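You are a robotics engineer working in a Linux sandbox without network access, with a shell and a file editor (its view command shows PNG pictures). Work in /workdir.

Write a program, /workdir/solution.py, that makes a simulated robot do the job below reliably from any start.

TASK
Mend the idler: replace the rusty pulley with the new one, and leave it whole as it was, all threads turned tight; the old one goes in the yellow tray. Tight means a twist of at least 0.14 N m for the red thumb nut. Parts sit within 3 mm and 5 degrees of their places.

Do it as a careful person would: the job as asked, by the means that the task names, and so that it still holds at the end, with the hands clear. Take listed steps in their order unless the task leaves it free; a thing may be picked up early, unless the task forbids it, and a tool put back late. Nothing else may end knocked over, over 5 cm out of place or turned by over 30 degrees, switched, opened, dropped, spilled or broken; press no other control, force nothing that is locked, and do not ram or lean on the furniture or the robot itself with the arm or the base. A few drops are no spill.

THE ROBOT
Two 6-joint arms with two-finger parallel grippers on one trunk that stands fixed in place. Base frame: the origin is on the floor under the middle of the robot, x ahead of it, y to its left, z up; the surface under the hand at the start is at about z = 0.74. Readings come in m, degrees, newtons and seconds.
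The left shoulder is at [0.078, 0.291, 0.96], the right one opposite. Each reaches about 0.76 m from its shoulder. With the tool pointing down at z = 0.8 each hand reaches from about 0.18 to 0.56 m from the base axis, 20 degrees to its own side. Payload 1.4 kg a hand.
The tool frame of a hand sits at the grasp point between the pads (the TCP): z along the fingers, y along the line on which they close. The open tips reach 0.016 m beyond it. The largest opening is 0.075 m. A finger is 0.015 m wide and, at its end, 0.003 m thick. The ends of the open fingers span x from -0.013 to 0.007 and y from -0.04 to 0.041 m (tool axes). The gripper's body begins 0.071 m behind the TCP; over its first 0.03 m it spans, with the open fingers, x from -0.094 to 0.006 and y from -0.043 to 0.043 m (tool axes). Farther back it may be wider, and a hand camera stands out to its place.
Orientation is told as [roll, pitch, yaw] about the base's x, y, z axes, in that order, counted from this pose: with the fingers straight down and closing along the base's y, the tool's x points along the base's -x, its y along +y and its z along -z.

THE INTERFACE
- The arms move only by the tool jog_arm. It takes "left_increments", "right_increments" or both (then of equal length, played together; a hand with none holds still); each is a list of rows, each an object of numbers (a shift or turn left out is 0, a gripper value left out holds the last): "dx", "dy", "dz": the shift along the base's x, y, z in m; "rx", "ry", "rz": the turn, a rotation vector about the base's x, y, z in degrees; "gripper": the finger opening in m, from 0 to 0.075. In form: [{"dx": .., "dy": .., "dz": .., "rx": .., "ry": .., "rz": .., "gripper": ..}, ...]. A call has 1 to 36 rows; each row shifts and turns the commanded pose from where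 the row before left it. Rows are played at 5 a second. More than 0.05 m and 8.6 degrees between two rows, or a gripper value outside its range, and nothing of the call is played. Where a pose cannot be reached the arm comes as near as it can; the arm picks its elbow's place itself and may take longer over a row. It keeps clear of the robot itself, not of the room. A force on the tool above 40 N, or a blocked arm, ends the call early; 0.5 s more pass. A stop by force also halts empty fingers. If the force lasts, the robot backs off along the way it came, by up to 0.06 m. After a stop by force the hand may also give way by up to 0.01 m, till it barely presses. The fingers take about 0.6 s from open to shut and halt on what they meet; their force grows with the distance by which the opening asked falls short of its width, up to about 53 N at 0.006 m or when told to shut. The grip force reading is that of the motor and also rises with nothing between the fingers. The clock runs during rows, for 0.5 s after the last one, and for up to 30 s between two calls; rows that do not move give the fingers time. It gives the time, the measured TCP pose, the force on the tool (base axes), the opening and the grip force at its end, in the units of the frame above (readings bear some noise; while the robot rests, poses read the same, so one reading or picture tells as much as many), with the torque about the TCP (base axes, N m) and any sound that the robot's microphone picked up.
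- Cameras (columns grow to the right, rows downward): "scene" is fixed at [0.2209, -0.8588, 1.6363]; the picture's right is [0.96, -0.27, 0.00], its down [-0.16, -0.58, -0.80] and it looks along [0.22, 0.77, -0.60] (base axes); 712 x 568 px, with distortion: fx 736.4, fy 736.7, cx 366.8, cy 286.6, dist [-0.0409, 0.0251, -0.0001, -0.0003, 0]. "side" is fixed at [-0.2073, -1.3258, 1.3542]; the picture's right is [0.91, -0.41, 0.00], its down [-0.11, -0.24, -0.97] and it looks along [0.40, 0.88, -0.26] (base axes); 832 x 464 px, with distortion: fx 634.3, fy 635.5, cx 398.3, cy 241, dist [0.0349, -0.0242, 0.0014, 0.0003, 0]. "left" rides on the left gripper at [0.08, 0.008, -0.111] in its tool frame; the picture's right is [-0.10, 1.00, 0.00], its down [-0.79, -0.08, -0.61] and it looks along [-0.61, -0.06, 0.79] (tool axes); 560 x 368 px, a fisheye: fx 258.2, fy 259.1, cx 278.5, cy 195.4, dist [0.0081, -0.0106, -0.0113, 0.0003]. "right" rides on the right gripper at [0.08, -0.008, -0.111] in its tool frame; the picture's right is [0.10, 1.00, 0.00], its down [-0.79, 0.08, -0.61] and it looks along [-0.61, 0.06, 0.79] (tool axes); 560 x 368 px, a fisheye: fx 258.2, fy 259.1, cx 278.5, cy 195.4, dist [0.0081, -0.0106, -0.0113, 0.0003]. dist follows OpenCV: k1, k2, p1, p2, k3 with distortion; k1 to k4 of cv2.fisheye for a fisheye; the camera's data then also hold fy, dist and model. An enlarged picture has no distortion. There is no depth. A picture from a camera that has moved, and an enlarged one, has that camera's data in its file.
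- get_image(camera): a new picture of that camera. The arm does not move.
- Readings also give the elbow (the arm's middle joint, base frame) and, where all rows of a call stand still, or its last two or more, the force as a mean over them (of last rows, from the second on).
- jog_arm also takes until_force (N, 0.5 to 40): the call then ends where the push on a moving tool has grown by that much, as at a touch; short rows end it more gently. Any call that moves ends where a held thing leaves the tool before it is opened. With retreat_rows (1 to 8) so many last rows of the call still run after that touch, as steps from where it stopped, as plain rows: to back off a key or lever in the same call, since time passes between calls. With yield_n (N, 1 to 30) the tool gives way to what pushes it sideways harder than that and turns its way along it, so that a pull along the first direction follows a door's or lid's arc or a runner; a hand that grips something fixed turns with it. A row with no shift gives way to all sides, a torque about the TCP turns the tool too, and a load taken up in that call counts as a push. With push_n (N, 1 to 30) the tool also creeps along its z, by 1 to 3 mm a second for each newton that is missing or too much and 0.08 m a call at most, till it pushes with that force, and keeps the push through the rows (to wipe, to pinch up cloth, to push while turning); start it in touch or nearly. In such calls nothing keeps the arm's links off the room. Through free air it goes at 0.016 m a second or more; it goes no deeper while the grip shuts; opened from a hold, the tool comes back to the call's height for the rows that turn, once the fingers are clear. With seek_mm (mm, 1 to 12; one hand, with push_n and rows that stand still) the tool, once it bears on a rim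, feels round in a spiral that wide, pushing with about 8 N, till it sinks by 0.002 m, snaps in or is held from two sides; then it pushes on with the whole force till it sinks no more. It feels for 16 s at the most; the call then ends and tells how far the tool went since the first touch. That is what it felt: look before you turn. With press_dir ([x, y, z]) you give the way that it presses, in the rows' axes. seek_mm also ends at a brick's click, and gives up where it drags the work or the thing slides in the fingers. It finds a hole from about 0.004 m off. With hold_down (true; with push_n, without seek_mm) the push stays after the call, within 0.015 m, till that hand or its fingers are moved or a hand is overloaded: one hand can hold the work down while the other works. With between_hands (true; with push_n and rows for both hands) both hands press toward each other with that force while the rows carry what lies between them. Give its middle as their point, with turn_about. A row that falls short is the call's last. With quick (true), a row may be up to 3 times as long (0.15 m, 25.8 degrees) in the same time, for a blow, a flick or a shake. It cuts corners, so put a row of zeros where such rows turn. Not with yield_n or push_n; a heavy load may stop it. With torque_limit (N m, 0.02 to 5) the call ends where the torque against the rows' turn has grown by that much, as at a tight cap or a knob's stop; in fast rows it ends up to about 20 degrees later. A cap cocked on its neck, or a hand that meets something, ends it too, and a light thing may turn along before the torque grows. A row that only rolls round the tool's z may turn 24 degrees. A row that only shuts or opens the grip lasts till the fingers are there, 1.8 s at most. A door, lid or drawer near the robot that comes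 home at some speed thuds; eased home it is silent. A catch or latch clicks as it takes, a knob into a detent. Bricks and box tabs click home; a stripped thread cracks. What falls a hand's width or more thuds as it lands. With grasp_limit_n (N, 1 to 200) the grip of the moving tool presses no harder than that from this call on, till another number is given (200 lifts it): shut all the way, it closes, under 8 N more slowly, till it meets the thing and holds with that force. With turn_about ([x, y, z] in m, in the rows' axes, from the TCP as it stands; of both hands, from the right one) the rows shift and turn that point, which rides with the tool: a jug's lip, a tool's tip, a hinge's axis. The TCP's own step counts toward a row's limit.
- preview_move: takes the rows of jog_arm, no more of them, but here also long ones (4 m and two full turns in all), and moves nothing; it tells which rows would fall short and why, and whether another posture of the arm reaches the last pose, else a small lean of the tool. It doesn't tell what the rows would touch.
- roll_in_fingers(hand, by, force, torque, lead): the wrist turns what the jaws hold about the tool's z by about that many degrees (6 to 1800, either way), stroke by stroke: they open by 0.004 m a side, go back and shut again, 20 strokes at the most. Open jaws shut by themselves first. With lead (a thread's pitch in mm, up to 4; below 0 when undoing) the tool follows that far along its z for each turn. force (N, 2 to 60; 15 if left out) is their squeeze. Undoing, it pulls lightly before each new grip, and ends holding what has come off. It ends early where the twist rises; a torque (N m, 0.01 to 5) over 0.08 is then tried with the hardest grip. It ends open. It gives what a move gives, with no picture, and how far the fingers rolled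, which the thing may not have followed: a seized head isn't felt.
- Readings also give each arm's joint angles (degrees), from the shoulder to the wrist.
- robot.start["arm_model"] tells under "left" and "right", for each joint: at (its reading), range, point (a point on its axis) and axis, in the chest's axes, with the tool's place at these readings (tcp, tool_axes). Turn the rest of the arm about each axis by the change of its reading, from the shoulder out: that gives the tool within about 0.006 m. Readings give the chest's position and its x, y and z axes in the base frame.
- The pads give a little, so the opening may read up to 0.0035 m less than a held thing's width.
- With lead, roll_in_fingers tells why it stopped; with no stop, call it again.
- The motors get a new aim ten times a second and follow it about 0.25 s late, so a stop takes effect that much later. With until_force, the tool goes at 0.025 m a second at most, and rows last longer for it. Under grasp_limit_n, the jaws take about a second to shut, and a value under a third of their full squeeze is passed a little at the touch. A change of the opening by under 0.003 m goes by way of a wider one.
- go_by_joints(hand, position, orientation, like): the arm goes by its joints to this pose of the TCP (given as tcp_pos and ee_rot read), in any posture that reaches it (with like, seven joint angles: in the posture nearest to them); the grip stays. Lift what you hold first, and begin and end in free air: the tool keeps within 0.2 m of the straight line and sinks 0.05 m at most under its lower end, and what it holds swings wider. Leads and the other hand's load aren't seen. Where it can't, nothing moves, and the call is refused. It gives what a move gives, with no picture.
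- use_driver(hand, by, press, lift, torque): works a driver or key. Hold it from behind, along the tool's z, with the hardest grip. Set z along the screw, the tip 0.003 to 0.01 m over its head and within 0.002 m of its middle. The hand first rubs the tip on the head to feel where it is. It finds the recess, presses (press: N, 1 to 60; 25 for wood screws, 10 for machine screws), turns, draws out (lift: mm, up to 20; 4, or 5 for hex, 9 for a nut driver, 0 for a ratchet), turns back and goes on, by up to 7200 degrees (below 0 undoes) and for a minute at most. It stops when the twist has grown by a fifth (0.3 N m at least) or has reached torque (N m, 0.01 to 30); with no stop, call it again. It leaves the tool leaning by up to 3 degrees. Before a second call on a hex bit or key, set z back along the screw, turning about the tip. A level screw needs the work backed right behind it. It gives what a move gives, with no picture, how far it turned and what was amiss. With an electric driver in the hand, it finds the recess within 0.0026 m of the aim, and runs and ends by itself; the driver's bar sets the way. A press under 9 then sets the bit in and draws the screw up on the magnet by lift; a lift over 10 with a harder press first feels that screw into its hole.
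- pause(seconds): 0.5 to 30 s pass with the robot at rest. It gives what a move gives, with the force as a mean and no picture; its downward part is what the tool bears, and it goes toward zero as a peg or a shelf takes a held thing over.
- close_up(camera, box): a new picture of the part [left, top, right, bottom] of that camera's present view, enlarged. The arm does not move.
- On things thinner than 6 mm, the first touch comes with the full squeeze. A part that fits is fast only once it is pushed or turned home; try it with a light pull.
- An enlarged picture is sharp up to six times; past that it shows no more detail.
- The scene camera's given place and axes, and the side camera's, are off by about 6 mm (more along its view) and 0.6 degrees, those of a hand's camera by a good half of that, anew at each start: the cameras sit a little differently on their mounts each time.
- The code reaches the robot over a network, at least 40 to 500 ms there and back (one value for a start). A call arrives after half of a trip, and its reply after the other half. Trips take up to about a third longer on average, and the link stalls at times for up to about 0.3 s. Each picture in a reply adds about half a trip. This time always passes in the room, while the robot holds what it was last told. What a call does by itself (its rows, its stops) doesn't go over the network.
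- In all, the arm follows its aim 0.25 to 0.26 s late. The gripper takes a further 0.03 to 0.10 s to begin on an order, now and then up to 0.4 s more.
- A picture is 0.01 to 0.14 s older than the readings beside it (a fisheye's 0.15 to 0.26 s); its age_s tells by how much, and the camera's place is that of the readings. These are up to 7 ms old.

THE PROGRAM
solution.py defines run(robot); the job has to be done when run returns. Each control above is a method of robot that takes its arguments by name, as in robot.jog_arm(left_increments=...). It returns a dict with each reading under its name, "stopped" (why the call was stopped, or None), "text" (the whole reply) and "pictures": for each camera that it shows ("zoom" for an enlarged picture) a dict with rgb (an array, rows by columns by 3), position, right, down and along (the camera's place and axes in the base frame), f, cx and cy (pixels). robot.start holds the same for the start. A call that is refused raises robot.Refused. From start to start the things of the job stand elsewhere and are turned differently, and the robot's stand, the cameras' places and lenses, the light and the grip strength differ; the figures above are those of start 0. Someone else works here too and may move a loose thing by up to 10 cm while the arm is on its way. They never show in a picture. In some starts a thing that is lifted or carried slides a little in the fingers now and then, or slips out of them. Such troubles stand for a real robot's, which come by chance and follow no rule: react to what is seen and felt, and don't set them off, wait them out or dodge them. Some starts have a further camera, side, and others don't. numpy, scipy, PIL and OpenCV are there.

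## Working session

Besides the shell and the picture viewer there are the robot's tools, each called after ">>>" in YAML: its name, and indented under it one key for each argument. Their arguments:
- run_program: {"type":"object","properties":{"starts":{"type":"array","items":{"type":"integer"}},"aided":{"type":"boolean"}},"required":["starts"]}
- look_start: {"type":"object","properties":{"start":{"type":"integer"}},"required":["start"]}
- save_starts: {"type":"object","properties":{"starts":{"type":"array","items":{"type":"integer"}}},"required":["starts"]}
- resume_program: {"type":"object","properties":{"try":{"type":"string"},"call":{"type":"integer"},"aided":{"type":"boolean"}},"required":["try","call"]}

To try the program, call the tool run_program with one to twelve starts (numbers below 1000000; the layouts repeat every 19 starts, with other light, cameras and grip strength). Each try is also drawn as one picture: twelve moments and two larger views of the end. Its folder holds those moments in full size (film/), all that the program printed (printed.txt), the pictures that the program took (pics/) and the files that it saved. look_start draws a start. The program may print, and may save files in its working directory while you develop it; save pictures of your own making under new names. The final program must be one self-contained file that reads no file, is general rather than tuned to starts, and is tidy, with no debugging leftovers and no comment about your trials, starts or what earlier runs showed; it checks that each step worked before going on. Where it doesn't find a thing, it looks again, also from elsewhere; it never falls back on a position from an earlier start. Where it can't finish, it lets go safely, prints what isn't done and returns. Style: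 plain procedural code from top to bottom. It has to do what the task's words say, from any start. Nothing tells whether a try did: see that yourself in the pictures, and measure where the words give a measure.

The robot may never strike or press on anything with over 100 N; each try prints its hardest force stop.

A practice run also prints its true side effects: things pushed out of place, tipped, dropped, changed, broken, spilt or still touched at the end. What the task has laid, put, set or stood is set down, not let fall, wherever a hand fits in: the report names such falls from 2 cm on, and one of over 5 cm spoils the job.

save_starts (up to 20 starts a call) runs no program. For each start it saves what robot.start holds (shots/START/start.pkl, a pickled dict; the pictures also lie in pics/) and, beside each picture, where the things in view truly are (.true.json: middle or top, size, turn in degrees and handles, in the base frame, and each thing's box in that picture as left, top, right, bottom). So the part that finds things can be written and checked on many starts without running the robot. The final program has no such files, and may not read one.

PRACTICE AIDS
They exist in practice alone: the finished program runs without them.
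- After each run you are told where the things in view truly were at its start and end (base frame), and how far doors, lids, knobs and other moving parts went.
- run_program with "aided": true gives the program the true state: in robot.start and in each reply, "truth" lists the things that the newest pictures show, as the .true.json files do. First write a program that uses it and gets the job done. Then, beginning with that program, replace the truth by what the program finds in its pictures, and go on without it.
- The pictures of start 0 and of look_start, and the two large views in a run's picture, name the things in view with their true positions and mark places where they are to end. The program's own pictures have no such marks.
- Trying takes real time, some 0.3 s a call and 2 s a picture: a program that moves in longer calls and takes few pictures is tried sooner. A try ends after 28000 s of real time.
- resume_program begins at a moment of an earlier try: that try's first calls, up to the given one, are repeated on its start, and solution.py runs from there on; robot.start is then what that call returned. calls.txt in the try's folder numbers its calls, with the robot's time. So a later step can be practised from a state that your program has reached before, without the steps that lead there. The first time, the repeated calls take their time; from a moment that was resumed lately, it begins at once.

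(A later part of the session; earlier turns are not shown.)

```bash
cd /workdir; cat src/h_handle.py src/i_nuts.py src/y_job.py; cat dev/wrap.py dev/full.py
```

```text
# ---------------------------------------------------------------- taking and putting

def see_load(arm):
    """Measures how the held part sits between the fingers."""
    part, guess = arm.load, inverse(arm.mount) @ arm.grasp
    picture, spread = close_up(arm, apply(guess, part.box * 1.3), 12), [4, 4, 4, 6, 6, 1e-3 if part.round else 4]
    fingers = screens(arm, with_load=False)
    frame, quality = match_shape(picture, part, [deeper(guess, depth) for depth in (0, -2.5, 2.5, -5, 5)], 9, spread, fingers, 0.6, 5)
    if quality < (0.8 if part.round else 0.6):
        axis = inverse(arm.grasp)[:3, 1]
        guesses = [deeper(guess @ pose(turn(axis * angle)), depth) for angle in range(-32, 33, 8) for depth in (0, -6, 6)]
        frame, quality = max((frame, quality), match_shape(picture, part, guesses, 14, spread, fingers, 0.7, 6), key=lambda fit: fit[1])
    if quality < 0.45:
        raise Mishap('it is not seen clearly between the fingers')
    arm.grasp = arm.mount @ frame


def look_again(job, arm, part):
    """Makes sure, from close above, that a part is where it should be."""
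    on_idler = length(part.frame[:2, 3] - part.seat[:2, 3]) < 10 and part.frame[2, 3] > part.seat[2, 3] - 5
    if not (see_on_stud(job, arm, part) if on_idler else see_on_table(job, arm, part, part.frame)):
        forget(part)
        raise Mishap('it is not where it should be')


def resting_pose(job, part):
    """A part's pose, rid of the errors of measuring it where it is known to sit square on its stud."""
    return shifted(part.seat, max(0, part.frame[2, 3] - part.seat[2, 3]) * UP) if whereabouts(job, part) == 'idler' else part.frame


def pick_up(job, arm, part, grasp):
    tool = tool_for(job, arm, part, resting_pose(job, part), grasp, part.round)
    for _ in range(4):
        travel(arm, shifted(tool, HOVER * UP), then=[grip(part.width + SPARE_OPENING), REST])
        look_again(job, arm, part)
        frame = resting_pose(job, part)
        aimed, tool = tool, tool_for(job, arm, part, frame, grasp, part.round)
        if length((tool - aimed)[:2, 3]) < 10 and length(turn_vector(tool[:3, :3] @ aimed[:3, :3].T)) < 15:
            break
    else:
        raise Mishap('it does not stay where it is seen')
    descend(arm, tool)
    play(arm, [grip(0), REST], grasp_limit_n=200)
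    check_grip(arm, part)
    if not lift_off(arm, part, frame):
        let_go(arm, part)
        raise Mishap('it does not come off')


def check_grip(arm, part):
    if not -5 < opening(arm) - part.width < 2.5:
        let_go(arm, part)
        raise Mishap('the fingers did not close on it')


def lift_off(arm, part, frame):
    """Lifts a gripped part, with no more than a light pull while it is on a stud; tells whether it came."""
    forget(part)
    arm.load, arm.grasp = part, inverse(tool_pose(arm)) @ frame
    height = STUD_TOP + 7 - frame[2, 3]
    if frame[2, 3] > part.seat[2, 3] - 5 and slide(arm, height, 5.5, give=5) < height - 5:
        part.frame, arm.load = frame, None
        return False
    rise(arm, 25)
    return True


def let_go(arm, part, frame=None):
    """Opens the fingers and draws them up; frame is where the part should then be."""
    forget(part)
    part.frame, arm.load = frame, None
    play(arm, [grip(max(part.width + SPARE_OPENING, opening(arm))), REST])
    rise(arm, HOVER)


def footing(arm):
    """The grasp of an upright part that would stand as the held one does, once the hand has levelled that as far as it can."""
    part, axis = arm.load, arm.grasp[:3, 2]
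    tilt = np.clip(np.degrees(np.arctan2(-axis[0], -axis[2])), -25, 47)
    held = pose(hand_pose(np.zeros(3), 0, tilt)[:3, :3]) @ arm.grasp
    foot = [*apply(held, part.box).mean(0)[:2], apply(held, part.outline(1e3 * UP)[:, :3])[:, 2].min()]
    return arm.grasp @ inverse(held) @ pose(LEVEL, foot)


def set_down(job, arm, place):
    """Sets the held part down in the tray or on a free spot of the table."""
    part = arm.load
    wish = part.seat[:3, 3] * [2.5, 0, 0] + [0, 90, 0]
    for attempt in range(5):
        spot = choose_spot(job, arm, part, footing(arm), tray_spots(job) if place == 'tray' else table_spots(job, part, wish))[1]
        if spot is None:
            raise Mishap(f'no free spot is seen for the {part.name}')
        tool = tool_for(job, arm, part, spot, footing(arm), True)
        if attempt and length((tool - arm.goal)[:2, 3]) < 25 and length(turn_vector(tool[:3, :3] @ arm.goal[:3, :3].T)) < 30:
            break
        travel(arm, shifted(tool, 110 * UP))
        if place == 'table':
            survey(job, arm, part)
        elif not look_for(job, arm, job.tray):
            locate(job, job.tray)
        see_load(arm)
        wish = spot[:3, 3]
    travel(arm, shifted(tool, 60 * UP))
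    go(arm, shifted(tool, 8 * UP), stride=12)
    if slide(arm, -22, 2.5) < -19.5:
        raise Mishap('the table is not felt')
    frame, part.fell = tool_pose(arm) @ arm.grasp, False
    let_go(arm, part, pose(yawed(heading(frame[:, 0])), [*frame[:2, 3], spot[2, 3]]))
    look_again(job, arm, part)


def line_up(job, arm, tool, goal):
    """Brings the held part, by sight, to a pose just over the studs; gives the tool's pose that does so and the part's height."""
    for attempt, gain in enumerate((1, 0.7, 0.6, 0.5, 0.5, 0.5, 0.5, 0.5, 0.5)):
        approach = pose(yawed(2) @ tool[:3, :3], tool[:3, 3] + 10 * UP + 4 * yawed(outward(arm, goal[:3, 3]))[:, 1])
        go(arm, approach, shifted(tool, 4 * UP), tool, stride=6)
        see_load(arm)
        idler = see_idler(job, arm)
        if idler is None:
            raise Mishap('the idler is not seen clearly')
        seen = inverse(arm.mount @ idler) @ arm.grasp
        askew = np.degrees(np.cross(seen[:3, 2], UP)) if arm.load.round else turn_vector(goal[:3, :3] @ seen[:3, :3].T)
        off = goal[:3, 3] - seen[:3, 3]
        if length(off[:2]) < arm.load.leeway + 0.1 * attempt and -2.5 < off[2] < 1.5 and length(askew[:2]) < 2 and abs(askew[2]) < 1:
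            return tool, seen[2, 3]
        gain = 1 if length(off) > 3 else gain
        tool = pose(turn(gain * askew) @ seen[:3, :3], seen[:3, 3] + gain * off) @ inverse(seen) @ tool
        if shortfall(arm, tool) > 2:
            raise Mishap('it sits too far askew in the fingers')
    raise Mishap('it does not come into line with the stud')


def put_on(job, arm):
    """Lowers the held part over its stud as far as it slides."""
    part = arm.load
    over = shifted(part.seat, (STUD_TOP + 2.5 - part.seat[2, 3]) * UP)
    travel(arm, shifted(tool_for(job, arm, part, part.seat, arm.grasp, part.round), (over[2, 3] - part.seat[2, 3] + 20) * UP))
    see_load(arm)
    tool = shifted(tool_for(job, arm, part, part.seat, arm.grasp, part.round), (over[2, 3] - part.seat[2, 3] + 3) * UP)
    ahead = yawed(heading(tool[:, 1]) - 90)[:, 0]
    for search in (0, 0, 1, -1, 2, -2):
        tool, height = line_up(job, arm, tool, shifted(over, 0.8 * search * ahead))
        height += slide(arm, STUD_TOP - 5.5 - height, 4)
        if height < STUD_TOP - 2.8:
            break
    else:
        raise Mishap('it does not go over the stud')
    slide(arm, part.seat[2, 3] - height - 5, 3 if part.threaded else 4, give=2.5 if part.threaded else 3.5)
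    let_go(arm, part, part.seat)
    look_again(job, arm, part)


# ---------------------------------------------------------------- turning the nuts

SQUEEZE = 36.0
TIGHT = 0.2


def sweep(arm, nut):
    """The hand's tilt and the headings, in rising order, through which this arm can turn a nut."""
    point = nut.seat[:3, 3] + (nut.grip + THREAD) * UP
    yaws = outward(arm, point) + np.arange(-70, 71, 20)
    return max(((tilt, [yaw for yaw in yaws if shortfall(arm, hand_pose(point, yaw, tilt)) < 0.3]) for tilt in (22, 28, 34, 40)),
               key=lambda entry: len(entry[1]) - entry[0] / 8)


def nut_height(job, nut):
    """Brings a hand over a nut and measures how far it is above the bridge."""
    arm = max(job.arms, key=lambda arm: min(len(sweep(arm, nut)[1]), 5) + 0.5 * (arm is job.arm))
    tilt, yaws = sweep(arm, nut)
    if len(yaws) < 2:
        raise Stuck('no hand can turn the thumb nut')
    use(job, arm)
    travel(arm, hand_pose(nut.seat[:3, 3] + 40 * UP, np.mean(yaws), tilt), then=[grip(nut.width + SPARE_OPENING), REST])
    look_again(job, arm, nut)
    if whereabouts(job, nut) != 'idler':
        raise Mishap('it does not sit square on its stud')
    return nut.frame[2, 3] - NUT_SEAT


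def spin(arm, nut, travel_by):
    """Turns a nut, stroke by stroke, so that it travels by so much along its stud; above 0 undoes it, and ends holding it once it is free."""
    undoing = travel_by > 0
    tilt, yaws = sweep(arm, nut)
    yaws = np.array(yaws if undoing else yaws[::-1])
    lead, height = (yaws - yaws[0]) / 360 * PITCH, max(nut.frame[2, 3] - NUT_SEAT, 0)

    def hand(yaw, height):
        return hand_pose(nut.seat[:3, 3] + (height + nut.grip) * UP, yaw, tilt)
    go(arm, hand(yaws[0], height + 25))
    descend(arm, hand(yaws[0], height))
    for _ in range(int(np.ceil(travel_by / lead[-1]))):
        stroke = [hand(yaw, min(height + rise, THREAD) - 1.5 * (not undoing)) for yaw, rise in zip(yaws, lead)]
        play(arm, [grip(0), *stroke, REST], quick=True, grasp_limit_n=200 if undoing else SQUEEZE)
        check_grip(arm, nut)
        height = min(height + lead[-1], THREAD)
        if undoing and height > THREAD - 1 and lift_off(arm, nut, shifted(nut.seat, height * UP)):
            return
        play(arm, [grip(nut.width + 12), *(hand(yaw, height) for yaw in yaws[::-1]), REST], quick=True)
        take_up_lag(arm)


def unscrew(job, nut):
    height = nut_height(job, nut)
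    spin(job.arm, nut, max(THREAD - height, 0) + 2.5)
    if not job.arm.load:
        raise Mishap('it does not come off its thread')


def twist_at(arm, point, yaw, tilt):
    """Turns the hand to a heading and gives the torque that it feels about the vertical through a point."""
    play(arm, [hand_pose(point, yaw, tilt), REST], quick=True)
    force, torque = (arm.base[:3, :3] @ reading(arm, name) for name in ('ft_force', 'wrist_torque'))
    return (torque + np.cross((tool_pose(arm)[:3, 3] - point) / 1000, force))[2]


def tighten(arm, nut):
    """Turns a nut in short steps till two grips in a row feel it tight; the grip is light enough to slip before the thread suffers."""
    tilt, yaws = sweep(arm, nut)
    point, steps = nut.seat[:3, 3] + (nut.grip + 0.7) * UP, [yaws[-1] - 8, *yaws[-2::-1]]
    go(arm, hand_pose(point + 25 * UP, yaws[-1], tilt))
    descend(arm, hand_pose(point, yaws[-1], tilt))
    idle = [twist_at(arm, point, yaw, tilt) for yaw in steps]
    yaw, turned, stops = steps[-1], 0, 0
    while stops < 2 and turned < 5 * 360:
        play(arm, [grip(nut.width + 12), *(hand_pose(point, back, tilt) for back in yaws if back > yaw), REST], quick=True)
        take_up_lag(arm)
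        play(arm, [grip(0), REST], grasp_limit_n=SQUEEZE if turned < 3 * 360 else 200)
        check_grip(arm, nut)
        for yaw, friction in zip(steps, idle):
            tight = twist_at(arm, point, yaw, tilt) - friction > TIGHT
            if tight:
                break
        turned += yaws[-1] - yaw
        stops = tight * (stops * (yaw == steps[0]) + 1)
    play(arm, [grip(nut.width + 12), REST])
    take_up_lag(arm)
    return stops == 2


def screw_down(job, nut):
    height = nut_height(job, nut)
    while height > 2.3:
        travel_by = min(height - 1.9, 2.5)
        spin(job.arm, nut, -travel_by)
        before, height = height, nut_height(job, nut)
        if travel_by > 1.5 and before - height < 0.5:
            raise Mishap('its thread does not take')
    tight = tighten(job.arm, nut)
    if abs(nut_height(job, nut)) > 1 or not tight:
        raise Mishap('it is not tight on the bridge')


# ---------------------------------------------------------------- the job

def free_hand(job):
    """Sets down what the working hand still holds, and opens it."""
    arm = job.arm
    if arm and arm.load:
        set_down(job, arm, 'table')
    elif arm and opening(arm) < 32:
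        play(arm, [grip(42), REST])


def bring(job, part, place):
    """Takes a part from wherever it is to the 'idler', the 'tray' or the 'table', and sees that it is there."""
    for _ in range(6):
        if part.frame is None:
            locate(job, part)
        now = whereabouts(job, part)
        if now == place and not (now == 'tray' and part.fell):
            return
        if now == 'idler' and part.threaded:
            unscrew(job, part)
            set_down(job, job.arm, place)
            continue
        arm, grasp, next_place = plan(job, part, place)
        if arm is None and now == place:
            return
        if arm is None:
            forget(part)
            raise Mishap('no hand gets at it')
        use(job, arm)
        pick_up(job, arm, part, grasp)
        if next_place == 'idler':
            put_on(job, arm)
        else:
            set_down(job, arm, next_place)
    raise Mishap(f'it does not get to the {place}')


def fit_nut(job, nut):
    bring(job, nut, 'idler')
    screw_down(job, nut)


def check_tray(job):
    locate(job, job.tray)
    locate(job, job.rusty)
    bring(job, job.rusty, 'tray')


def persist(job, name, action, arguments):
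    """Does one step of the job, and begins it anew after each mishap."""
    for _ in range(8):
        try:
            free_hand(job)
            return action(job, *arguments)
        except Mishap as mishap:
            print(f'{name}: {mishap}')
            for arm in job.arms:
                arm.failed_goals.append(arm.goal)
    raise Stuck('the step failed again and again')


def clear_away(job):
    """Leaves the hand empty and out of the way, whatever has happened."""
    for _ in range(3):
        try:
            free_hand(job)
            if job.arm:
                withdraw(job.arm)
            return
        except (Mishap, Stuck, job.robot.Refused) as trouble:
            print(f'clearing away: {trouble}')


def run(robot):
    job = new_job(robot)
    first, second = job.nuts
    steps = [('find the idler', find_idler), ('find the rusty pulley', find_rust),
             ('find the tray', locate, job.tray), ('find the new pulley', locate, job.new),
             ('take the first nut off', bring, first, 'table'), ('take the second nut off', bring, second, 'table'),
             ('take the bridge off', bring, job.bridge, 'table'), ('put the rusty pulley in the tray', bring, job.rusty, 'tray'),
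             ('put the new pulley on', bring, job.new, 'idler'), ('put the bridge on', bring, job.bridge, 'idler'),
             ('screw the first nut tight', fit_nut, first), ('screw the second nut tight', fit_nut, second),
             ('see that the rusty pulley is in the tray', check_tray)]
    try:
        while steps:
            name, action, *arguments = steps[0]
            persist(job, name, action, arguments)
            steps.pop(0)
        print('The idler is mended.')
    except (Stuck, robot.Refused) as trouble:
        print(f'Stopped: {trouble}. Not done: {", ".join(step[0] for step in steps)}.')
    clear_away(job)
import pickle,time,os,traceback
np.set_printoptions(suppress=True,linewidth=200,precision=2)
LOG=[];NP=[0]
class Proxy:
    def __init__(s,robot): s._r=robot;s.start=robot.start;s.Refused=robot.Refused;s.n=0;s.leant=0
    def __getattr__(s,name):
        def call(**kw):
            r=getattr(s._r,name)(**kw);s.n+=1
            e=dict(kind=name,call=s.n,kw=kw,r={k:v for k,v in r.items() if k!='pictures'})
            for c,p in r.get('pictures',{}).items():
                NP[0]+=1;p['id']=NP[0];cv2.imwrite('p%03d.png'%NP[0],p['rgb'][...,::-1]);e['p']={k:v for k,v in p.items() if k!='rgb'}
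            LOG.append(e)
            if r.get('stopped'): print('  [call %d t%.0f] STOP'%(s.n,r['time_s']),r['stopped'][:90])
            for l in r.get('text','').split('\n'):
                if 'out of reach' in l or ('leant' in l and s.leant<2): print('  [call %d]'%s.n,l[-110:]);s.leant+='leant' in l
            for k,v in r.items():
                if v and ('sound' in k or 'heard' in k): print('  [call %d t%.0f] SOUND'%(s.n,r.get('time_s',0)),v)
            return r
        return call
def note(kind,**kw): LOG.append(dict(kind=kind,**kw))
def show(a,t=''):
    e=read_pose(a);print(t,'c%d t%.0f'%(a.robot.n,a.reply['time_s']),'lag',(e-a.command)[:3,3].round(1),turn_vector(e[:3,:3]@a.command[:3,:3].T).round(1),'F',reading(a,'ft_force'),'T',reading(a,'wrist_torque'),'w %.1f'%opening(a),reading(a,'gripper_force'))
def guarded(f):
    def run(robot):
        t=time.process_time()
        try: f(Proxy(robot))
        except Exception: print(traceback.format_exc())
        finally: pickle.dump(LOG,open('log.pkl','wb'));print('cpu %.0f s, pics %d'%(time.process_time()-t,NP[0]))
    return run

DEV=open('dev.txt','w',buffering=1);J=[None];_print=print
def say(*a):
    r=J[0].robot if J[0] else None
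    t=[e['r']['time_s'] for e in LOG[-40:] if 'time_s' in e.get('r',{})]
    _print('c%d t%.0f'%(r.n if r else 0,t[-1] if t else 0),*a,file=DEV)
def print(*a): _print(' '.join(map(str,a))[-400:]);say('**',*a)
def brief(x):
    if isinstance(x,SimpleNamespace): return getattr(x,'name',getattr(x,'side',''))
    if isinstance(x,np.ndarray) and x.shape==(4,4): return '<%s y%.0f l%.1f>'%(x[:3,3].round(1),heading(x[:,0]),lean(x))
    if isinstance(x,(float,np.floating)): return '%.2f'%x
    if isinstance(x,(tuple,list)): return ' '.join(brief(y) for y in x[:4])
    return str(x)
def trace(name,before=False,after=True,args=None):
    f=globals()[name]
    def g(*a,**k):
        s=' '.join(brief(x) for i,x in enumerate(a) if args is None or i in args)
        if before: say('>',name,s)
        r=f(*a,**k)
        if after: say(' ',name,s,'=',brief(r))
        return r
    globals()[name]=g
_new_job=new_job
def new_job(robot): J[0]=_new_job(robot);return J[0]
_match=match_shape
def match_shape(picture,shape,guesses,within,spread,screens=(),*a,**k):
    T,q=_match(picture,shape,guesses,within,spread,screens,*a,**k);name=getattr(shape,'name','idler' if shape.solids else 'fingers')
    arm=J[0].arm
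    note('match',id=picture.get('id'),name=name,T=T,q=q,screens=screens,guess=guesses[0],cam=camera(arm),held=arm.load is shape,mount=arm.mount)
    say('    fit',name,'p%s q%.2f'%(picture.get('id'),q),'off',(inverse(guesses[0])@T)[:3,3].round(1),turn_vector((inverse(guesses[0])@T)[:3,:3]).round(1));return T,q
_survey=survey
def survey(job,arm,thing):
    r=_survey(job,arm,thing);note('survey',id=NP[0],name=thing.name,cam=camera(arm),tint=arm.table_tint,tints=r.astype('f2'),bare=np.packbits(job.bare));return r
_slide=slide
def slide(arm,*a,**k):
    r=_slide(arm,*a,**k);say('  slide',a,k,'came %.1f'%r,'z %.1f'%((tool_pose(arm)@arm.grasp)[2,3]),'F',reading(arm,'ft_force'),'w %.1f'%opening(arm));return r
_persist=persist
def persist(job,name,action,arguments):
    say('=====',name)
    pickle.dump((name,job.robot.n,dump(job)),open('state%02d.pkl'%len([e for e in LOG if e['kind']=='step']),'wb'));note('step',name=name,call=job.robot.n)
    return _persist(job,name,action,arguments)
def dump(job):
    return dict(arms=[{k:v for k,v in vars(a).items() if k not in('robot','load')} for a in job.arms],arm=[a is job.arm for a in job.arms],bare=job.bare,things=[dict(frame=t.frame,hint=t.hint,seat=t.seat) for t in job.things])
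for n in ('pick_up','put_on','set_down','spin','tighten','locate','line_up'): trace(n,True,n in('tighten',),(1,2))
for n in ('nut_height','plan','likely_places','whereabouts'): trace(n,args=(1,2) if n!='likely_places' else (1,))
trace('choose_spot',args=(2,));trace('twist_at',args=(2,));trace('see_part',args=(2,))
run=guarded(run)
```

>>> run_program:
  starts: [52,54,51,40]
  aided: true

```text
start 52: the program ran to its end; ended at 94 s after 47 calls; force stops 0; side effects: none; picture: runs/018_start52/film.png
truly, at the start (base frame, m): pulley middle [0.474, 0.305, 0.747], turned -103.0 degrees; brass spacer middle [0.387, 0.288, 0.793], turned -45.0 degrees; pulley middle [0.43, 0.246, 0.793], turned -45.0 degrees; brass spacer middle [0.43, 0.246, 0.807], turned -45.0 degrees; idler bridge middle [0.409, 0.267, 0.819], turned -45.0 degrees; red thumb nut middle [0.387, 0.288, 0.83], turned -45.0 degrees; red thumb nut middle [0.43, 0.246, 0.83], turned -45.0 degrees; rusty pulley middle [0.387, 0.289, 0.807], turned -45.0 degrees; yellow tray top [0.239, 0.38, 0.744], turned -45.0 degrees; yellow tray middle [0.239, 0.38, 0.752], turned -45.0 degrees; leaflet middle [0.518, 0.54, 0.873], turned -35.0 degrees
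truly, at the end (base frame, m): pulley middle [0.474, 0.305, 0.747], turned -103.0 degrees; brass spacer middle [0.387, 0.288, 0.793], turned -45.0 degrees; pulley middle [0.43, 0.246, 0.793], turned -45.0 degrees; brass spacer middle [0.43, 0.246, 0.807], turned -45.0 degrees; idler bridge middle [0.409, 0.267, 0.819], turned -45.0 degrees; red thumb nut middle [0.387, 0.288, 0.83], turned -45.0 degrees; red thumb nut middle [0.43, 0.246, 0.83], turned -45.0 degrees; rusty pulley middle [0.387, 0.289, 0.807], turned -45.0 degrees; yellow tray top [0.239, 0.38, 0.744], turned -45.0 degrees; yellow tray middle [0.239, 0.38, 0.752], turned -45.0 degrees; leaflet middle [0.518, 0.54, 0.873], turned -35.0 degrees
  [call 25] ached as far as the arm can: row 4 (row 4: the arm would meet the other arm; short by 0.017 m and 4.0 degrees)
find the tray: the arm did not get there (out of reach)
  [call 28] ached as far as the arm can: row 3 (row 3: the arm would meet the other arm; short by 0.005 m and 1.0 degrees)
find the tray: the arm did not get there (out of reach)
  [call 31] ached as far as the arm can: row 4 (row 4: the arm would meet the other arm; short by 0.005 m and 1.0 degrees)
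find the tray: the arm did not get there (out of reach)
  [call 34] ached as far as the arm can: row 4 (row 4: the arm would meet the other arm; short by 0.004 m and 1.0 degrees)
find the tray: the arm did not get there (out of reach)
  [call 37] ached as far as the arm can: row 3 (row 3: the arm would meet the other arm; short by 0.003 m and 1.0 degrees)
find the tray: the arm did not get there (out of reach)
  [call 40] ached as far as the arm can: row 4 (row 4: the arm would meet the other arm; short by 0.004 m and 1.0 degrees)
find the tray: the arm did not get there (out of reach)
  [call 43] ached as far as the arm can: row 4 (row 4: the arm would meet the other arm; short by 0.005 m and 1.0 degrees)
find the tray: the arm did not get there (out of reach)
  [call 46] ached as far as the arm can: row 3 (row 3: the arm would meet the other arm; short by 0.005 m and 1.0 degrees)
find the tray: the arm did not get there (out of reach)
Stopped: the step failed again and again. Not done: find the tray, find the new pulley, take the first nut off, take the second nut off, take the bridge off, put the rusty pulley in the tray, put the new pulley on, put the bridge on, screw the first nut tight, screw the second nut tight, see that the rusty pulley is in the tray.
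cpu 6 s, pics 19

start 54: the program ran to its end; ended at 940 s after 517 calls; force stops 0; side effects: none; picture: runs/018_start54/film.png
truly, at the start (base frame, m): pulley middle [0.572, -0.024, 0.747], turned 84.0 degrees; brass spacer middle [0.478, 0.08, 0.793], turned -90.0 degrees; pulley middle [0.478, 0.02, 0.793], turned -90.0 degrees; brass spacer middle [0.478, 0.02, 0.807], turned -90.0 degrees; idler bridge middle [0.478, 0.05, 0.819], turned -90.0 degrees; red thumb nut middle [0.478, 0.08, 0.83], turned -90.0 degrees; red thumb nut middle [0.478, 0.02, 0.83], turned -90.0 degrees; rusty pulley middle [0.478, 0.08, 0.807], turned -90.0 degrees; yellow tray top [0.366, 0.017, 0.744], turned -122.0 degrees; yellow tray middle [0.366, 0.017, 0.752], turned -122.0 degrees
truly, at the end (base frame, m): pulley middle [0.478, 0.079, 0.807], turned 120.0 degrees; brass spacer middle [0.478, 0.08, 0.793], turned -90.0 degrees; pulley middle [0.478, 0.02, 0.793], turned -90.0 degrees; brass spacer middle [0.478, 0.02, 0.807], turned -90.0 degrees; idler bridge middle [0.478, 0.05, 0.819], turned -90.0 degrees; red thumb nut middle [0.478, 0.08, 0.83], turned -140.0 degrees; red thumb nut middle [0.478, 0.02, 0.83], turned -124.0 degrees; rusty pulley middle [0.382, 0.009, 0.751], turned -88.0 degrees; yellow tray top [0.366, 0.017, 0.744], turned -122.0 degrees; yellow tray middle [0.366, 0.017, 0.752], turned -122.0 degrees
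The idler is mended.
cpu 39 s, pics 88

start 51: the program ran to its end; ended at 317 s after 157 calls; force stops 0; side effects: id bridge is still touched; picture: runs/018_start51/film.png
truly, at the start (base frame, m): pulley middle [0.468, -0.19, 0.747], turned -95.0 degrees; brass spacer middle [0.478, 0.03, 0.793], turned -90.0 degrees; pulley middle [0.478, -0.03, 0.793], turned -90.0 degrees; brass spacer middle [0.478, -0.03, 0.807], turned -90.0 degrees; idler bridge middle [0.478, 0.0, 0.819], turned -90.0 degrees; red thumb nut middle [0.478, 0.03, 0.83], turned -90.0 degrees; red thumb nut middle [0.478, -0.03, 0.83], turned -90.0 degrees; rusty pulley middle [0.478, 0.03, 0.807], turned -90.0 degrees; yellow tray top [0.438, 0.2, 0.744], turned -90.0 degrees; yellow tray middle [0.438, 0.2, 0.752], turned -90.0 degrees; leaflet middle [0.681, 0.023, 0.873], turned -89.0 degrees
truly, at the end (base frame, m): pulley middle [0.468, -0.19, 0.747], turned -95.0 degrees; brass spacer middle [0.478, 0.03, 0.793], turned -90.0 degrees; pulley middle [0.478, -0.03, 0.793], turned -90.0 degrees; brass spacer middle [0.478, -0.03, 0.807], turned -90.0 degrees; idler bridge middle [0.477, -0.001, 0.871], turned -90.0 degrees; red thumb nut middle [0.388, 0.073, 0.747], turned -96.0 degrees; red thumb nut middle [0.387, -0.075, 0.747], turned -104.0 degrees; rusty pulley middle [0.477, 0.03, 0.807], turned -89.0 degrees; yellow tray top [0.438, 0.2, 0.744], turned -90.0 degrees; leaflet middle [0.681, 0.023, 0.873], turned -89.0 degrees; yellow tray middle [0.438, 0.2, 0.752], turned -90.0 degrees
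take the bridge off: no free spot is seen for the bridge
take the bridge off: no free spot is seen for the bridge
take the bridge off: no free spot is seen for the bridge
take the bridge off: no free spot is seen for the bridge
take the bridge off: no free spot is seen for the bridge
take the bridge off: no free spot is seen for the bridge
take the bridge off: no free spot is seen for the bridge
take the bridge off: no free spot is seen for the bridge
Stopped: the step failed again and again. Not done: take the bridge off, put the rusty pulley in the tray, put the new pulley on, put the bridge on, screw the first nut tight, screw the second nut tight, see that the rusty pulley is in the tray.
clearing away: no free spot is seen for the bridge
clearing away: no free spot is seen for the bridge
clearing away: no free spot is seen for the bridge
cpu 17 s, pics 25

start 40: the program ran to its end; ended at 311 s after 123 calls; force stops 0; side effects: id nut is still touched; picture: runs/018_start40/film.png
truly, at the start (base frame, m): pulley middle [0.388, -0.131, 0.747], turned -104.0 degrees; brass spacer middle [0.478, -0.02, 0.793], turned -90.0 degrees; pulley middle [0.478, -0.08, 0.793], turned -90.0 degrees; brass spacer middle [0.478, -0.08, 0.807], turned -90.0 degrees; idler bridge middle [0.478, -0.05, 0.819], turned -90.0 degrees; red thumb nut middle [0.478, -0.02, 0.83], turned -90.0 degrees; red thumb nut middle [0.478, -0.08, 0.83], turned -90.0 degrees; rusty pulley middle [0.478, -0.02, 0.807], turned -90.0 degrees; yellow tray top [0.438, 0.15, 0.744], turned -90.0 degrees; yellow tray middle [0.438, 0.15, 0.752], turned -90.0 degrees
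truly, at the end (base frame, m): pulley middle [0.388, -0.131, 0.747], turned -104.0 degrees; brass spacer middle [0.478, -0.02, 0.793], turned -90.0 degrees; pulley middle [0.478, -0.08, 0.793], turned -90.0 degrees; brass spacer middle [0.478, -0.08, 0.807], turned -90.0 degrees; idler bridge middle [0.478, -0.05, 0.819], turned -90.0 degrees; red thumb nut middle [0.369, -0.005, 0.747], turned 13.0 degrees; red thumb nut middle [0.396, -0.065, 0.856], turned -85.0 degrees; rusty pulley middle [0.478, -0.02, 0.807], turned -90.0 degrees; yellow tray top [0.438, 0.15, 0.744], turned -90.0 degrees; yellow tray middle [0.438, 0.15, 0.752], turned -90.0 degrees; leaflet middle [0.68, 0.011, 0.873], turned -79.0 degrees
  [call 69 t173] SOUND thud
take the first nut off: it slipped out of the fingers
take the second nut off: no free spot is seen for the thumb nut
take the second nut off: no free spot is seen for the thumb nut
take the second nut off: no free spot is seen for the thumb nut
take the second nut off: no free spot is seen for the thumb nut
take the second nut off: no free spot is seen for the thumb nut
take the second nut off: no free spot is seen for the thumb nut
take the second nut off: no free spot is seen for the thumb nut
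take the second nut off: no free spot is seen for the thumb nut
Stopped: the step failed again and again. Not done: take the second nut off, take the bridge off, put the rusty pulley in the tray, put the new pulley on, put the bridge on, screw the first nut tight, screw the second nut tight, see that the rusty pulley is in the tray.
clearing away: no free spot is seen for the thumb nut
clearing away: no free spot is seen for the thumb nut
clearing away: no free spot is seen for the thumb nut
cpu 15 s, pics 19
```

```bash
cd /workdir; cat dev/lg.sh dev/ed.py dev/new.py dev/calls.py; cat runs/018_start52/dev.txt | head -40; python3 dev/calls.py 018_start52 1 26
```

```text
#!/bin/bash
# lg.sh run from to
grep -v "twist_at\|whereabouts" /workdir/runs/$1/dev.txt | awk -v a=$2 -v b=$3 '{c=substr($1,2)+0; if(c>=a&&c<=b)print}' | grep -v "${4:-fit idler}" | sed 's/  */ /g; s/np.float64//g' | cut -c1-${5:-125}
def sub(p,a,b):
    p='/workdir/src/'+p;s=open(p).read();assert s.count(a)==1,(p,a,s.count(a));open(p,'w').write(s.replace(a,b))
def between(p,a,b,new):
    p='/workdir/src/'+p;s=open(p).read();i=s.index(a);j=s.index(b,i) if b else len(s);open(p,'w').write(s[:i]+new+s[j:])
import glob,pickle,time
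for f in sorted(glob.glob('/workdir/src/[a-y]_*.py')): exec(compile(open(f).read(),f,'exec'))
np.set_printoptions(suppress=True,linewidth=200,precision=2)
def mm(T): return pose(T[:3,:3],T[:3,3]*1000)
def overlay(p,shape,T,screens=(),k=2,full=False):
    _,u,_=shown_edges(p,shape,T,list(screens))
    if full or not len(u): lo=np.array([0,0]);hi=np.array(p['rgb'].shape[1::-1])
    else:
        c=(u.min(0)+u.max(0))/2;s=(u.max(0)-u.min(0)).max()/2+20
        lo=np.maximum(c-s,0).astype(int);hi=np.minimum(c+s,560).astype(int)
    k=500/(hi-lo).max()
    im=cv2.resize(p['rgb'][lo[1]:hi[1],lo[0]:hi[0],::-1],None,fx=k,fy=k,interpolation=cv2.INTER_CUBIC)
    im=(255*(im/255)**0.65).astype('u1')
    for a in (u-lo+0.5)*k-0.5: cv2.circle(im,tuple((a*8).astype(int).tolist()),10,(0,255,0),-1,cv2.LINE_AA,3)
    o=np.zeros((500,500,3),'u1');o[:im.shape[0],:im.shape[1]]=im[:500,:500];return o
def sheet(ims,cols,name='/workdir/m1.png',w=None):
    ims=list(ims)+[ims[0]*0]*(-len(ims)%cols)
    o=np.vstack([np.hstack(ims[i:i+cols]) for i in range(0,len(ims),cols)])
    if w: o=cv2.resize(o,None,fx=w/o.shape[1],fy=w/o.shape[1],interpolation=cv2.INTER_AREA)
    cv2.imwrite(name,o)
def pfit(views,outline,x0,solids,reaches=(6,4,3,2,2),sd=1.0):
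    x=np.array(x0,float)
    for reach in reaches:
        A=[];b=[];tot=0
        for p,T,scr in views:
            eye=inverse(T)[:3,3];E=outline(x,eye);ok=~hidden(E[:,:3],eye,solids+placed(scr,inverse(T)))
            u=pixels(p,apply(T,E[:,:3]));d=pixels(p,apply(T,E[:,:3]+.1*E[:,3:]))-u;n=np.stack([d[:,1],-d[:,0]],1)/length(d)[:,None]
            ok&=inside(p,u)
            if not ok.any(): continue
            off,st=nearest_edges(p,u[ok],n[ok],reach);tot+=ok.sum()
            Jx=np.stack([((pixels(p,apply(T,outline(x+1e-4*np.eye(len(x))[k],eye)[:,:3]))-u)*n).sum(1)[ok]/1e-4 for k in range(len(x))],1)
            A.append(Jx[st>4]);b.append(off[st>4])
        A=np.vstack(A);b=np.concatenate(b);d=np.zeros(len(x))
        for sc in np.geomspace(reach,.4,6):
            w=0.3/(sc**2+(b-A@d)**2);H=A.T@(w[:,None]*A)+np.eye(len(x))/sd**2;d=np.linalg.solve(H,A.T@(w*b)-(x-x0)/sd**2)
        x+=d
    print(x.round(2),np.sqrt(np.diag(np.linalg.inv(H))).round(2),round((np.abs(b-A@d)<.8).sum()/tot,2));return x
def loadrun(run):
    run=glob.glob('/workdir/runs/%03d_*'%run)[0] if isinstance(run,int) else run
    L=pickle.load(open(run+'/log.pkl','rb'));P={}
    class Pics(dict):
        def __missing__(s,i):
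            p=dict(P[i]);p['rgb']=cv2.imread(run+'/p%03d.png'%i)[...,::-1].copy();s[i]=p;return p
    for e in L:
        if 'p' in e: P[e['p']['id']]=e['p']
    return L,Pics()
def truths(t):
    """true idler frame in base, and list of (name, centre in idler frame, entry)"""
    b=[e for e in t if e['name']=='idler bridge'][0];r=[e for e in t if e['name']=='rusty pulley'][0]
    yaw=b['yaw']+180*(yawed(b['yaw'])[:2,0]@np.subtract(r['centre'],b['centre'])[:2]<0)
    return pose(yawed(yaw),[b['centre'][0]*1000,b['centre'][1]*1000,740])
def shot(n):
    import json
    s=pickle.load(open('/workdir/shots/%d/start.pkl'%n,'rb'));t=[]
    for f in glob.glob('/workdir/shots/%d/**/*.true.json'%n,recursive=True):
        j=json.load(open(f));t+=[e for e in (j if isinstance(j,list) else j.get('things',j)) if 'centre' in e]
    return s,t
import sys
exec(open('/workdir/dev/new.py').read())
run,a,b=sys.argv[1],int(sys.argv[2]),int(sys.argv[3])
L,P=loadrun('/workdir/runs/'+run)
for e in L:
    if 'call' in e and 'r' in e and a<=e['call']<=b and e['kind']=='jog_arm':
        r=e['r'];side='left' if 'left_increments' in e['kw'] else 'right';rows=e['kw'][side+'_increments']
        d=np.array([[x.get(k,0) for k in ('dx','dy','dz','rx','ry','rz')] for x in rows]).sum(0)*[1000,1000,1000,1,1,1]
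        print(e['call'],side[0],len(rows),d.round(0),'->',(np.array(r[side+'_tcp_pos'])*1000).round(1),r[side+'_ee_rot'],'F',r[side+'_ft_force'],'w%.1f'%(1000*r[side+'_grip_width']),'J',np.delete(r[side+'_joint angles'],2).round(0),(r['stopped'] or '')[:20])
        if len(sys.argv)>4: print('     ',[l for l in r['text'].split('\n') if not l.startswith(('left_','right_','time_s','chest','truth'))])
c0 t0 ===== find the idler
c0 t0 ===== find the rusty pulley
c2 t3     fit fingers p1 q1.00 off [-6.3  0.3  8.9] [-0.2 -0.4  0. ]
c6 t8     fit idler p3 q0.87 off [-3.4  0.6 -9.4] [ 2.8 -1.4  0.3]
c8 t12     fit idler p4 q0.88 off [-3.2 -4.1 -1.2] [-0.4  0.9  0.4]
c10 t17     fit idler p5 q0.84 off [-0.4 -1.3 -3.4] [ 0.2 -0.2 -0.1]
c12 t20     fit idler p6 q0.84 off [-1.5 -2.2 -3.4] [0.  0.1 0.2]
c14 t24     fit idler p7 q0.91 off [-0.8 -1.4 -3.3] [ 0.   0.  -0.1]
c15 t24 ===== find the tray
c15 t24 > locate yellow tray
c17 t30   likely_places yellow tray = 
c19 t33   likely_places yellow tray = 
c22 t41     fit fingers p11 q0.96 off [-7.6  3.8  8.5] [ 0.3 -0.2 -0.1]
c25 t48 **   [call 25] ached as far as the arm can: row 4 (row 4: the arm would meet the other arm; short by 0.017 m and 4.0 degrees)
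c25 t48 ** find the tray: the arm did not get there (out of reach)
c25 t48 > locate yellow tray
c28 t54 **   [call 28] ached as far as the arm can: row 3 (row 3: the arm would meet the other arm; short by 0.005 m and 1.0 degrees)
c28 t54 ** find the tray: the arm did not get there (out of reach)
c28 t54 > locate yellow tray
c31 t60 **   [call 31] ached as far as the arm can: row 4 (row 4: the arm would meet the other arm; short by 0.005 m and 1.0 degrees)
c31 t60 ** find the tray: the arm did not get there (out of reach)
c31 t60 > locate yellow tray
c34 t66 **   [call 34] ached as far as the arm can: row 4 (row 4: the arm would meet the other arm; short by 0.004 m and 1.0 degrees)
c34 t66 ** find the tray: the arm did not get there (out of reach)
c34 t66 > locate yellow tray
c37 t71 **   [call 37] ached as far as the arm can: row 3 (row 3: the arm would meet the other arm; short by 0.003 m and 1.0 degrees)
c37 t71 ** find the tray: the arm did not get there (out of reach)
c37 t71 > locate yellow tray
c40 t77 **   [call 40] ached as far as the arm can: row 4 (row 4: the arm would meet the other arm; short by 0.004 m and 1.0 degrees)
c40 t77 ** find the tray: the arm did not get there (out of reach)
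c40 t77 > locate yellow tray
c43 t83 **   [call 43] ached as far as the arm can: row 4 (row 4: the arm would meet the other arm; short by 0.005 m and 1.0 degrees)
c43 t83 ** find the tray: the arm did not get there (out of reach)
c43 t83 > locate yellow tray
c46 t88 **   [call 46] ached as far as the arm can: row 3 (row 3: the arm would meet the other arm; short by 0.005 m and 1.0 degrees)
c46 t88 ** find the tray: the arm did not get there (out of reach)
c46 t88 ** Stopped: the step failed again and again. Not done: find the tray, find the new pulley, take the first nut off, take the second nut off, take the bridge off, put the rusty pulley in the tray, put the new pulley on, put the bridge on, screw the first nut tight, screw the second nut tight, see that the rusty pulley is in the tray.
c47 t94 ** cpu 6 s, pics 19
1 l 11 [  48. -123.  -64.   -0.   -0.   -3.] -> [332.9 286.9 953.9] [-0.1, 0.2, -3.1] F [-1.1, -0.5, -0.8] w75.0 J [ 3. 10. 99. 71. 90. -0.] 
3 l 6 [  5.  -0. -29.  -1. -12.   0.] -> [339.  286.7 925.3] [0.0, -11.8, -2.9] F [0.3, 0.4, 1.9] w75.0 J [  3.   1. 115.  52.  90.  -0.] 
5 l 2 [ 11. -15. -20.  -0.  -3.  -4.] -> [348.6 269.9 905.5] [0.1, -14.9, -6.8] F [0.3, -0.9, 2.0] w75.0 J [  6.   2. 119.  44.  90.  -1.] 
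7 l 7 [ 39.  18. -18.  -6.  -4. -44.] -> [388.6 289.2 887.1] [-3.4, -21.2, -50.0] F [-0.1, -0.5, 1.2] w75.0 J [ -2.  12. 112.  45.  71. -51.] 
9 l 14 [ -5. -41.  -0.   6.   2.  90.] -> [382.  248.7 886.4] [1.9, -18.5, 38.1] F [-2.5, 1.8, -0.3] w75.0 J [ 11.  12. 113.  45. 105.  48.] 
11 l 8 [  2.  22.  -7.   0.  -9. -45.] -> [384.  270.3 880.3] [-0.7, -26.7, -6.0] F [2.5, -1.1, 0.0] w75.0 J [  5.   2. 127.  24.  89.  -1.] 
13 l 11 [-16. -38.   1.   0.   6.  49.] -> [368.6 232.1 880.9] [2.4, -21.6, 41.7] F [-2.6, 1.8, 0.1] w75.0 J [ 16.  10. 116.  44. 110.  57.] 
16 l 14 [-59. -61.  71.  -2.   9. -72.] -> [310.8 172.6 952.2] [-1.5, -12.2, -29.3] F [-0.4, 1.6, 0.2] w75.0 J [ 26.   1. 109.  58.  88.  -3.] 
18 l 7 [84. 83. -1. -0.  0. 19.] -> [393.7 254.2 952.3] [-1.3, -12.2, -10.1] F [-1.7, 0.5, -0.8] w75.0 J [ 7. 13. 96. 59. 88. -3.] 
20 l 9 [-123.   44.   49.    0.   15.    8.] -> [ 269.6  298.1 1002.5] [-2.4, 2.8, -2.3] F [-0.8, -1.2, -1.9] w75.0 J [ -1.  -1. 101.  83.  88.  -3.] 
21 r 16 [-195.  232.   69.   -0.    0.   58.] -> [203.6 -68.  954. ] [0.0, -0.1, 57.8] F [1.8, 2.1, 0.0] w75.0 J [ 58.  10. 100.  70.  90.   0.] 
23 r 13 [172. 273. -31.  32. -20.  -0.] -> [377.9 203.7 919. ] [-0.1, -37.8, 57.8] F [5.7, 8.4, 1.1] w75.0 J [58. 53. 46. 43. 90.  0.] 
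25 r 5 [ 22.  73. -20.  12. -11.   7.] -> [397.1 261.9 904.3] [-4.5, -50.3, 66.6] F [5.8, 9.2, 0.4] w75.0 J [59. 59. 46. 24. 89. -5.] 
26 r 10 [-11.   3.  17.   2.   2.  -3.] -> [385.1 265.5 920.9] [-0.6, -50.9, 60.8] F [-0.1, -1.9, -0.2] w75.0 J [60. 57. 46. 26. 90. -0.] 
```

```bash
cd /workdir; tail -40 runs/018_start51/dev.txt | cut -c1-170; echo; tail -75 runs/018_start40/dev.txt | head -60 | cut -c1-170
```

```text
c147 t304     fit idler p24 q0.94 off [-2.  -1.2 -3.2] [ 0.2  0.1 -0.1]
c148 t304     fit bridge p25 q0.95 off [ 0.1  0.  -0.8] [-0.   0.  -0.1]
c148 t304   see_part bridge = <[ 0.1  0.  73.2] y-0 l0.0>
c148 t304   whereabouts bridge = idler
c156 t315   slide (np.float64(27.5), 5.5) {'give': 5} came 28.9 z 102.9 F [-0.9  1.  -0.5] w 16.7
c157 t317 > set_down left table
c157 t317   choose_spot bridge = inf None
c157 t317 ** take the bridge off: no free spot is seen for the bridge
c157 t317 > set_down left table
c157 t317   choose_spot bridge = inf None
c157 t317 ** take the bridge off: no free spot is seen for the bridge
c157 t317 > set_down left table
c157 t317   choose_spot bridge = inf None
c157 t317 ** take the bridge off: no free spot is seen for the bridge
c157 t317 > set_down left table
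c157 t317   choose_spot bridge = inf None
c157 t317 ** take the bridge off: no free spot is seen for the bridge
c157 t317 > set_down left table
c157 t317   choose_spot bridge = inf None
c157 t317 ** take the bridge off: no free spot is seen for the bridge
c157 t317 > set_down left table
c157 t317   choose_spot bridge = inf None
c157 t317 ** take the bridge off: no free spot is seen for the bridge
c157 t317 > set_down left table
c157 t317   choose_spot bridge = inf None
c157 t317 ** take the bridge off: no free spot is seen for the bridge
c157 t317 > set_down left table
c157 t317   choose_spot bridge = inf None
c157 t317 ** take the bridge off: no free spot is seen for the bridge
c157 t317 ** Stopped: the step failed again and again. Not done: take the bridge off, put the rusty pulley in the tray, put the new pulley on, put the bridge on, screw th
c157 t317 > set_down left table
c157 t317   choose_spot bridge = inf None
c157 t317 ** clearing away: no free spot is seen for the bridge
c157 t317 > set_down left table
c157 t317   choose_spot bridge = inf None
c157 t317 ** clearing away: no free spot is seen for the bridge
c157 t317 > set_down left table
c157 t317   choose_spot bridge = inf None
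c157 t317 ** clearing away: no free spot is seen for the bridge
c157 t317 ** cpu 17 s, pics 25

c18 t35 ===== find the new pulley
c18 t35 > locate new pulley
c20 t38   likely_places new pulley = <[-81.  90.  -0.] y0 l0.0> <[-150. -153.   -0.] y0 l0.0>
c21 t38     fit new pulley p11 q0.89 off [-0.1 -3.2 -5. ] [-1.2  0.7 -0. ]
c21 t38   see_part new pulley = <[-81.1  86.8  -5. ] y-0 l1.4>
c21 t38   whereabouts new pulley = table
c21 t38 ===== take the first nut off
c21 t38   whereabouts thumb nut = idler
c23 t44     fit idler p12 q0.90 off [-0.5 -4.1 -3.2] [-0.1 -0.1 -0.1]
c24 t44     fit thumb nut p13 q0.81 off [ 0.3 -0.3  0.1] [0.1 0.2 0. ]
c24 t44   see_part thumb nut = <[30.3 -0.3 83.1] y0 l0.3>
c24 t44   whereabouts thumb nut = idler
c24 t44   nut_height thumb nut = 0.07
c24 t44 > spin thumb nut 8.83
c57 t145   slide (np.float64(12.982605036795704), 5.5) {'give': 5} came 1.9 z 89.2 F [8.5 5.5 0.2] w 22.5
c62 t156   slide (np.float64(12.593716147906818), 5.5) {'give': 5} came 1.9 z 89.6 F [8.3 4.9 3.8] w 22.4
c67 t168   slide (np.float64(12.204827259017918), 5.5) {'give': 5} came 10.6 z 99.9 F [-1.4 -0.4 -0.9] w 22.2
c68 t169 > set_down right table
c68 t169   choose_spot thumb nut = 0.10 <[75. 90.  0.] y0 l0.0>
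c69 t173 **   [call 69 t173] SOUND thud
c69 t173 ** take the first nut off: it slipped out of the fingers
c70 t175 > locate thumb nut
c72 t178   likely_places thumb nut = <[ 45. 108.   0.] y0 l0.0>
c73 t178     fit thumb nut p15 q0.81 off [ 1.7 -0.9 -5.9] [-0.5 -0.1 -0. ]
c73 t178   see_part thumb nut = <[ 46.7 107.1  -5.9] y0 l0.5>
c73 t178   whereabouts thumb nut = table
c73 t178   whereabouts thumb nut = table
c73 t178 ===== take the second nut off
c73 t178   whereabouts thumb nut = idler
c75 t183     fit idler p16 q0.92 off [ 2.2  0.1 -3.7] [ 0.  0. -0.]
c76 t183     fit thumb nut p17 q0.82 off [ 0.1 -0.2 -0. ] [0.2 0.3 0. ]
c76 t183   see_part thumb nut = <[-29.9  -0.2  83. ] y0 l0.4>
c76 t183   whereabouts thumb nut = idler
c76 t183   nut_height thumb nut = -0.04
c76 t183 > spin thumb nut 8.94
c109 t281   slide (np.float64(13.055555555555557), 5.5) {'give': 5} came 2.4 z 89.0 F [ 9.6  4.1 -0.1] w 22.4
c114 t292   slide (np.float64(12.666666666666671), 5.5) {'give': 5} came 1.6 z 89.1 F [5.6 1.8 0.6] w 22.4
c119 t303   slide (np.float64(12.277777777777771), 5.5) {'give': 5} came 10.9 z 100.2 F [-0.2  0.1 -1.9] w 22.2
c120 t305 > set_down right table
c120 t305   choose_spot thumb nut = 0.17 <[-15.  81.  -0.] y0 l0.0>
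c123 t309     fit thumb nut p19 q0.89 off [-0.5 -1.5  0.4] [-0.7 -0.5  0. ]
c123 t309   choose_spot thumb nut = inf None
c123 t309 ** take the second nut off: no free spot is seen for the thumb nut
c123 t309 > set_down right table
c123 t309   choose_spot thumb nut = inf None
c123 t309 ** take the second nut off: no free spot is seen for the thumb nut
c123 t309 > set_down right table
c123 t309   choose_spot thumb nut = inf None
c123 t309 ** take the second nut off: no free spot is seen for the thumb nut
c123 t309 > set_down right table
c123 t309   choose_spot thumb nut = inf None
c123 t309 ** take the second nut off: no free spot is seen for the thumb nut
c123 t309 > set_down right table
c123 t309   choose_spot thumb nut = inf None
c123 t309 ** take the second nut off: no free spot is seen for the thumb nut
c123 t309 > set_down right table
c123 t309   choose_spot thumb nut = inf None
c123 t309 ** take the second nut off: no free spot is seen for the thumb nut
c123 t309 > set_down right table
c123 t309   choose_spot thumb nut = inf None
```

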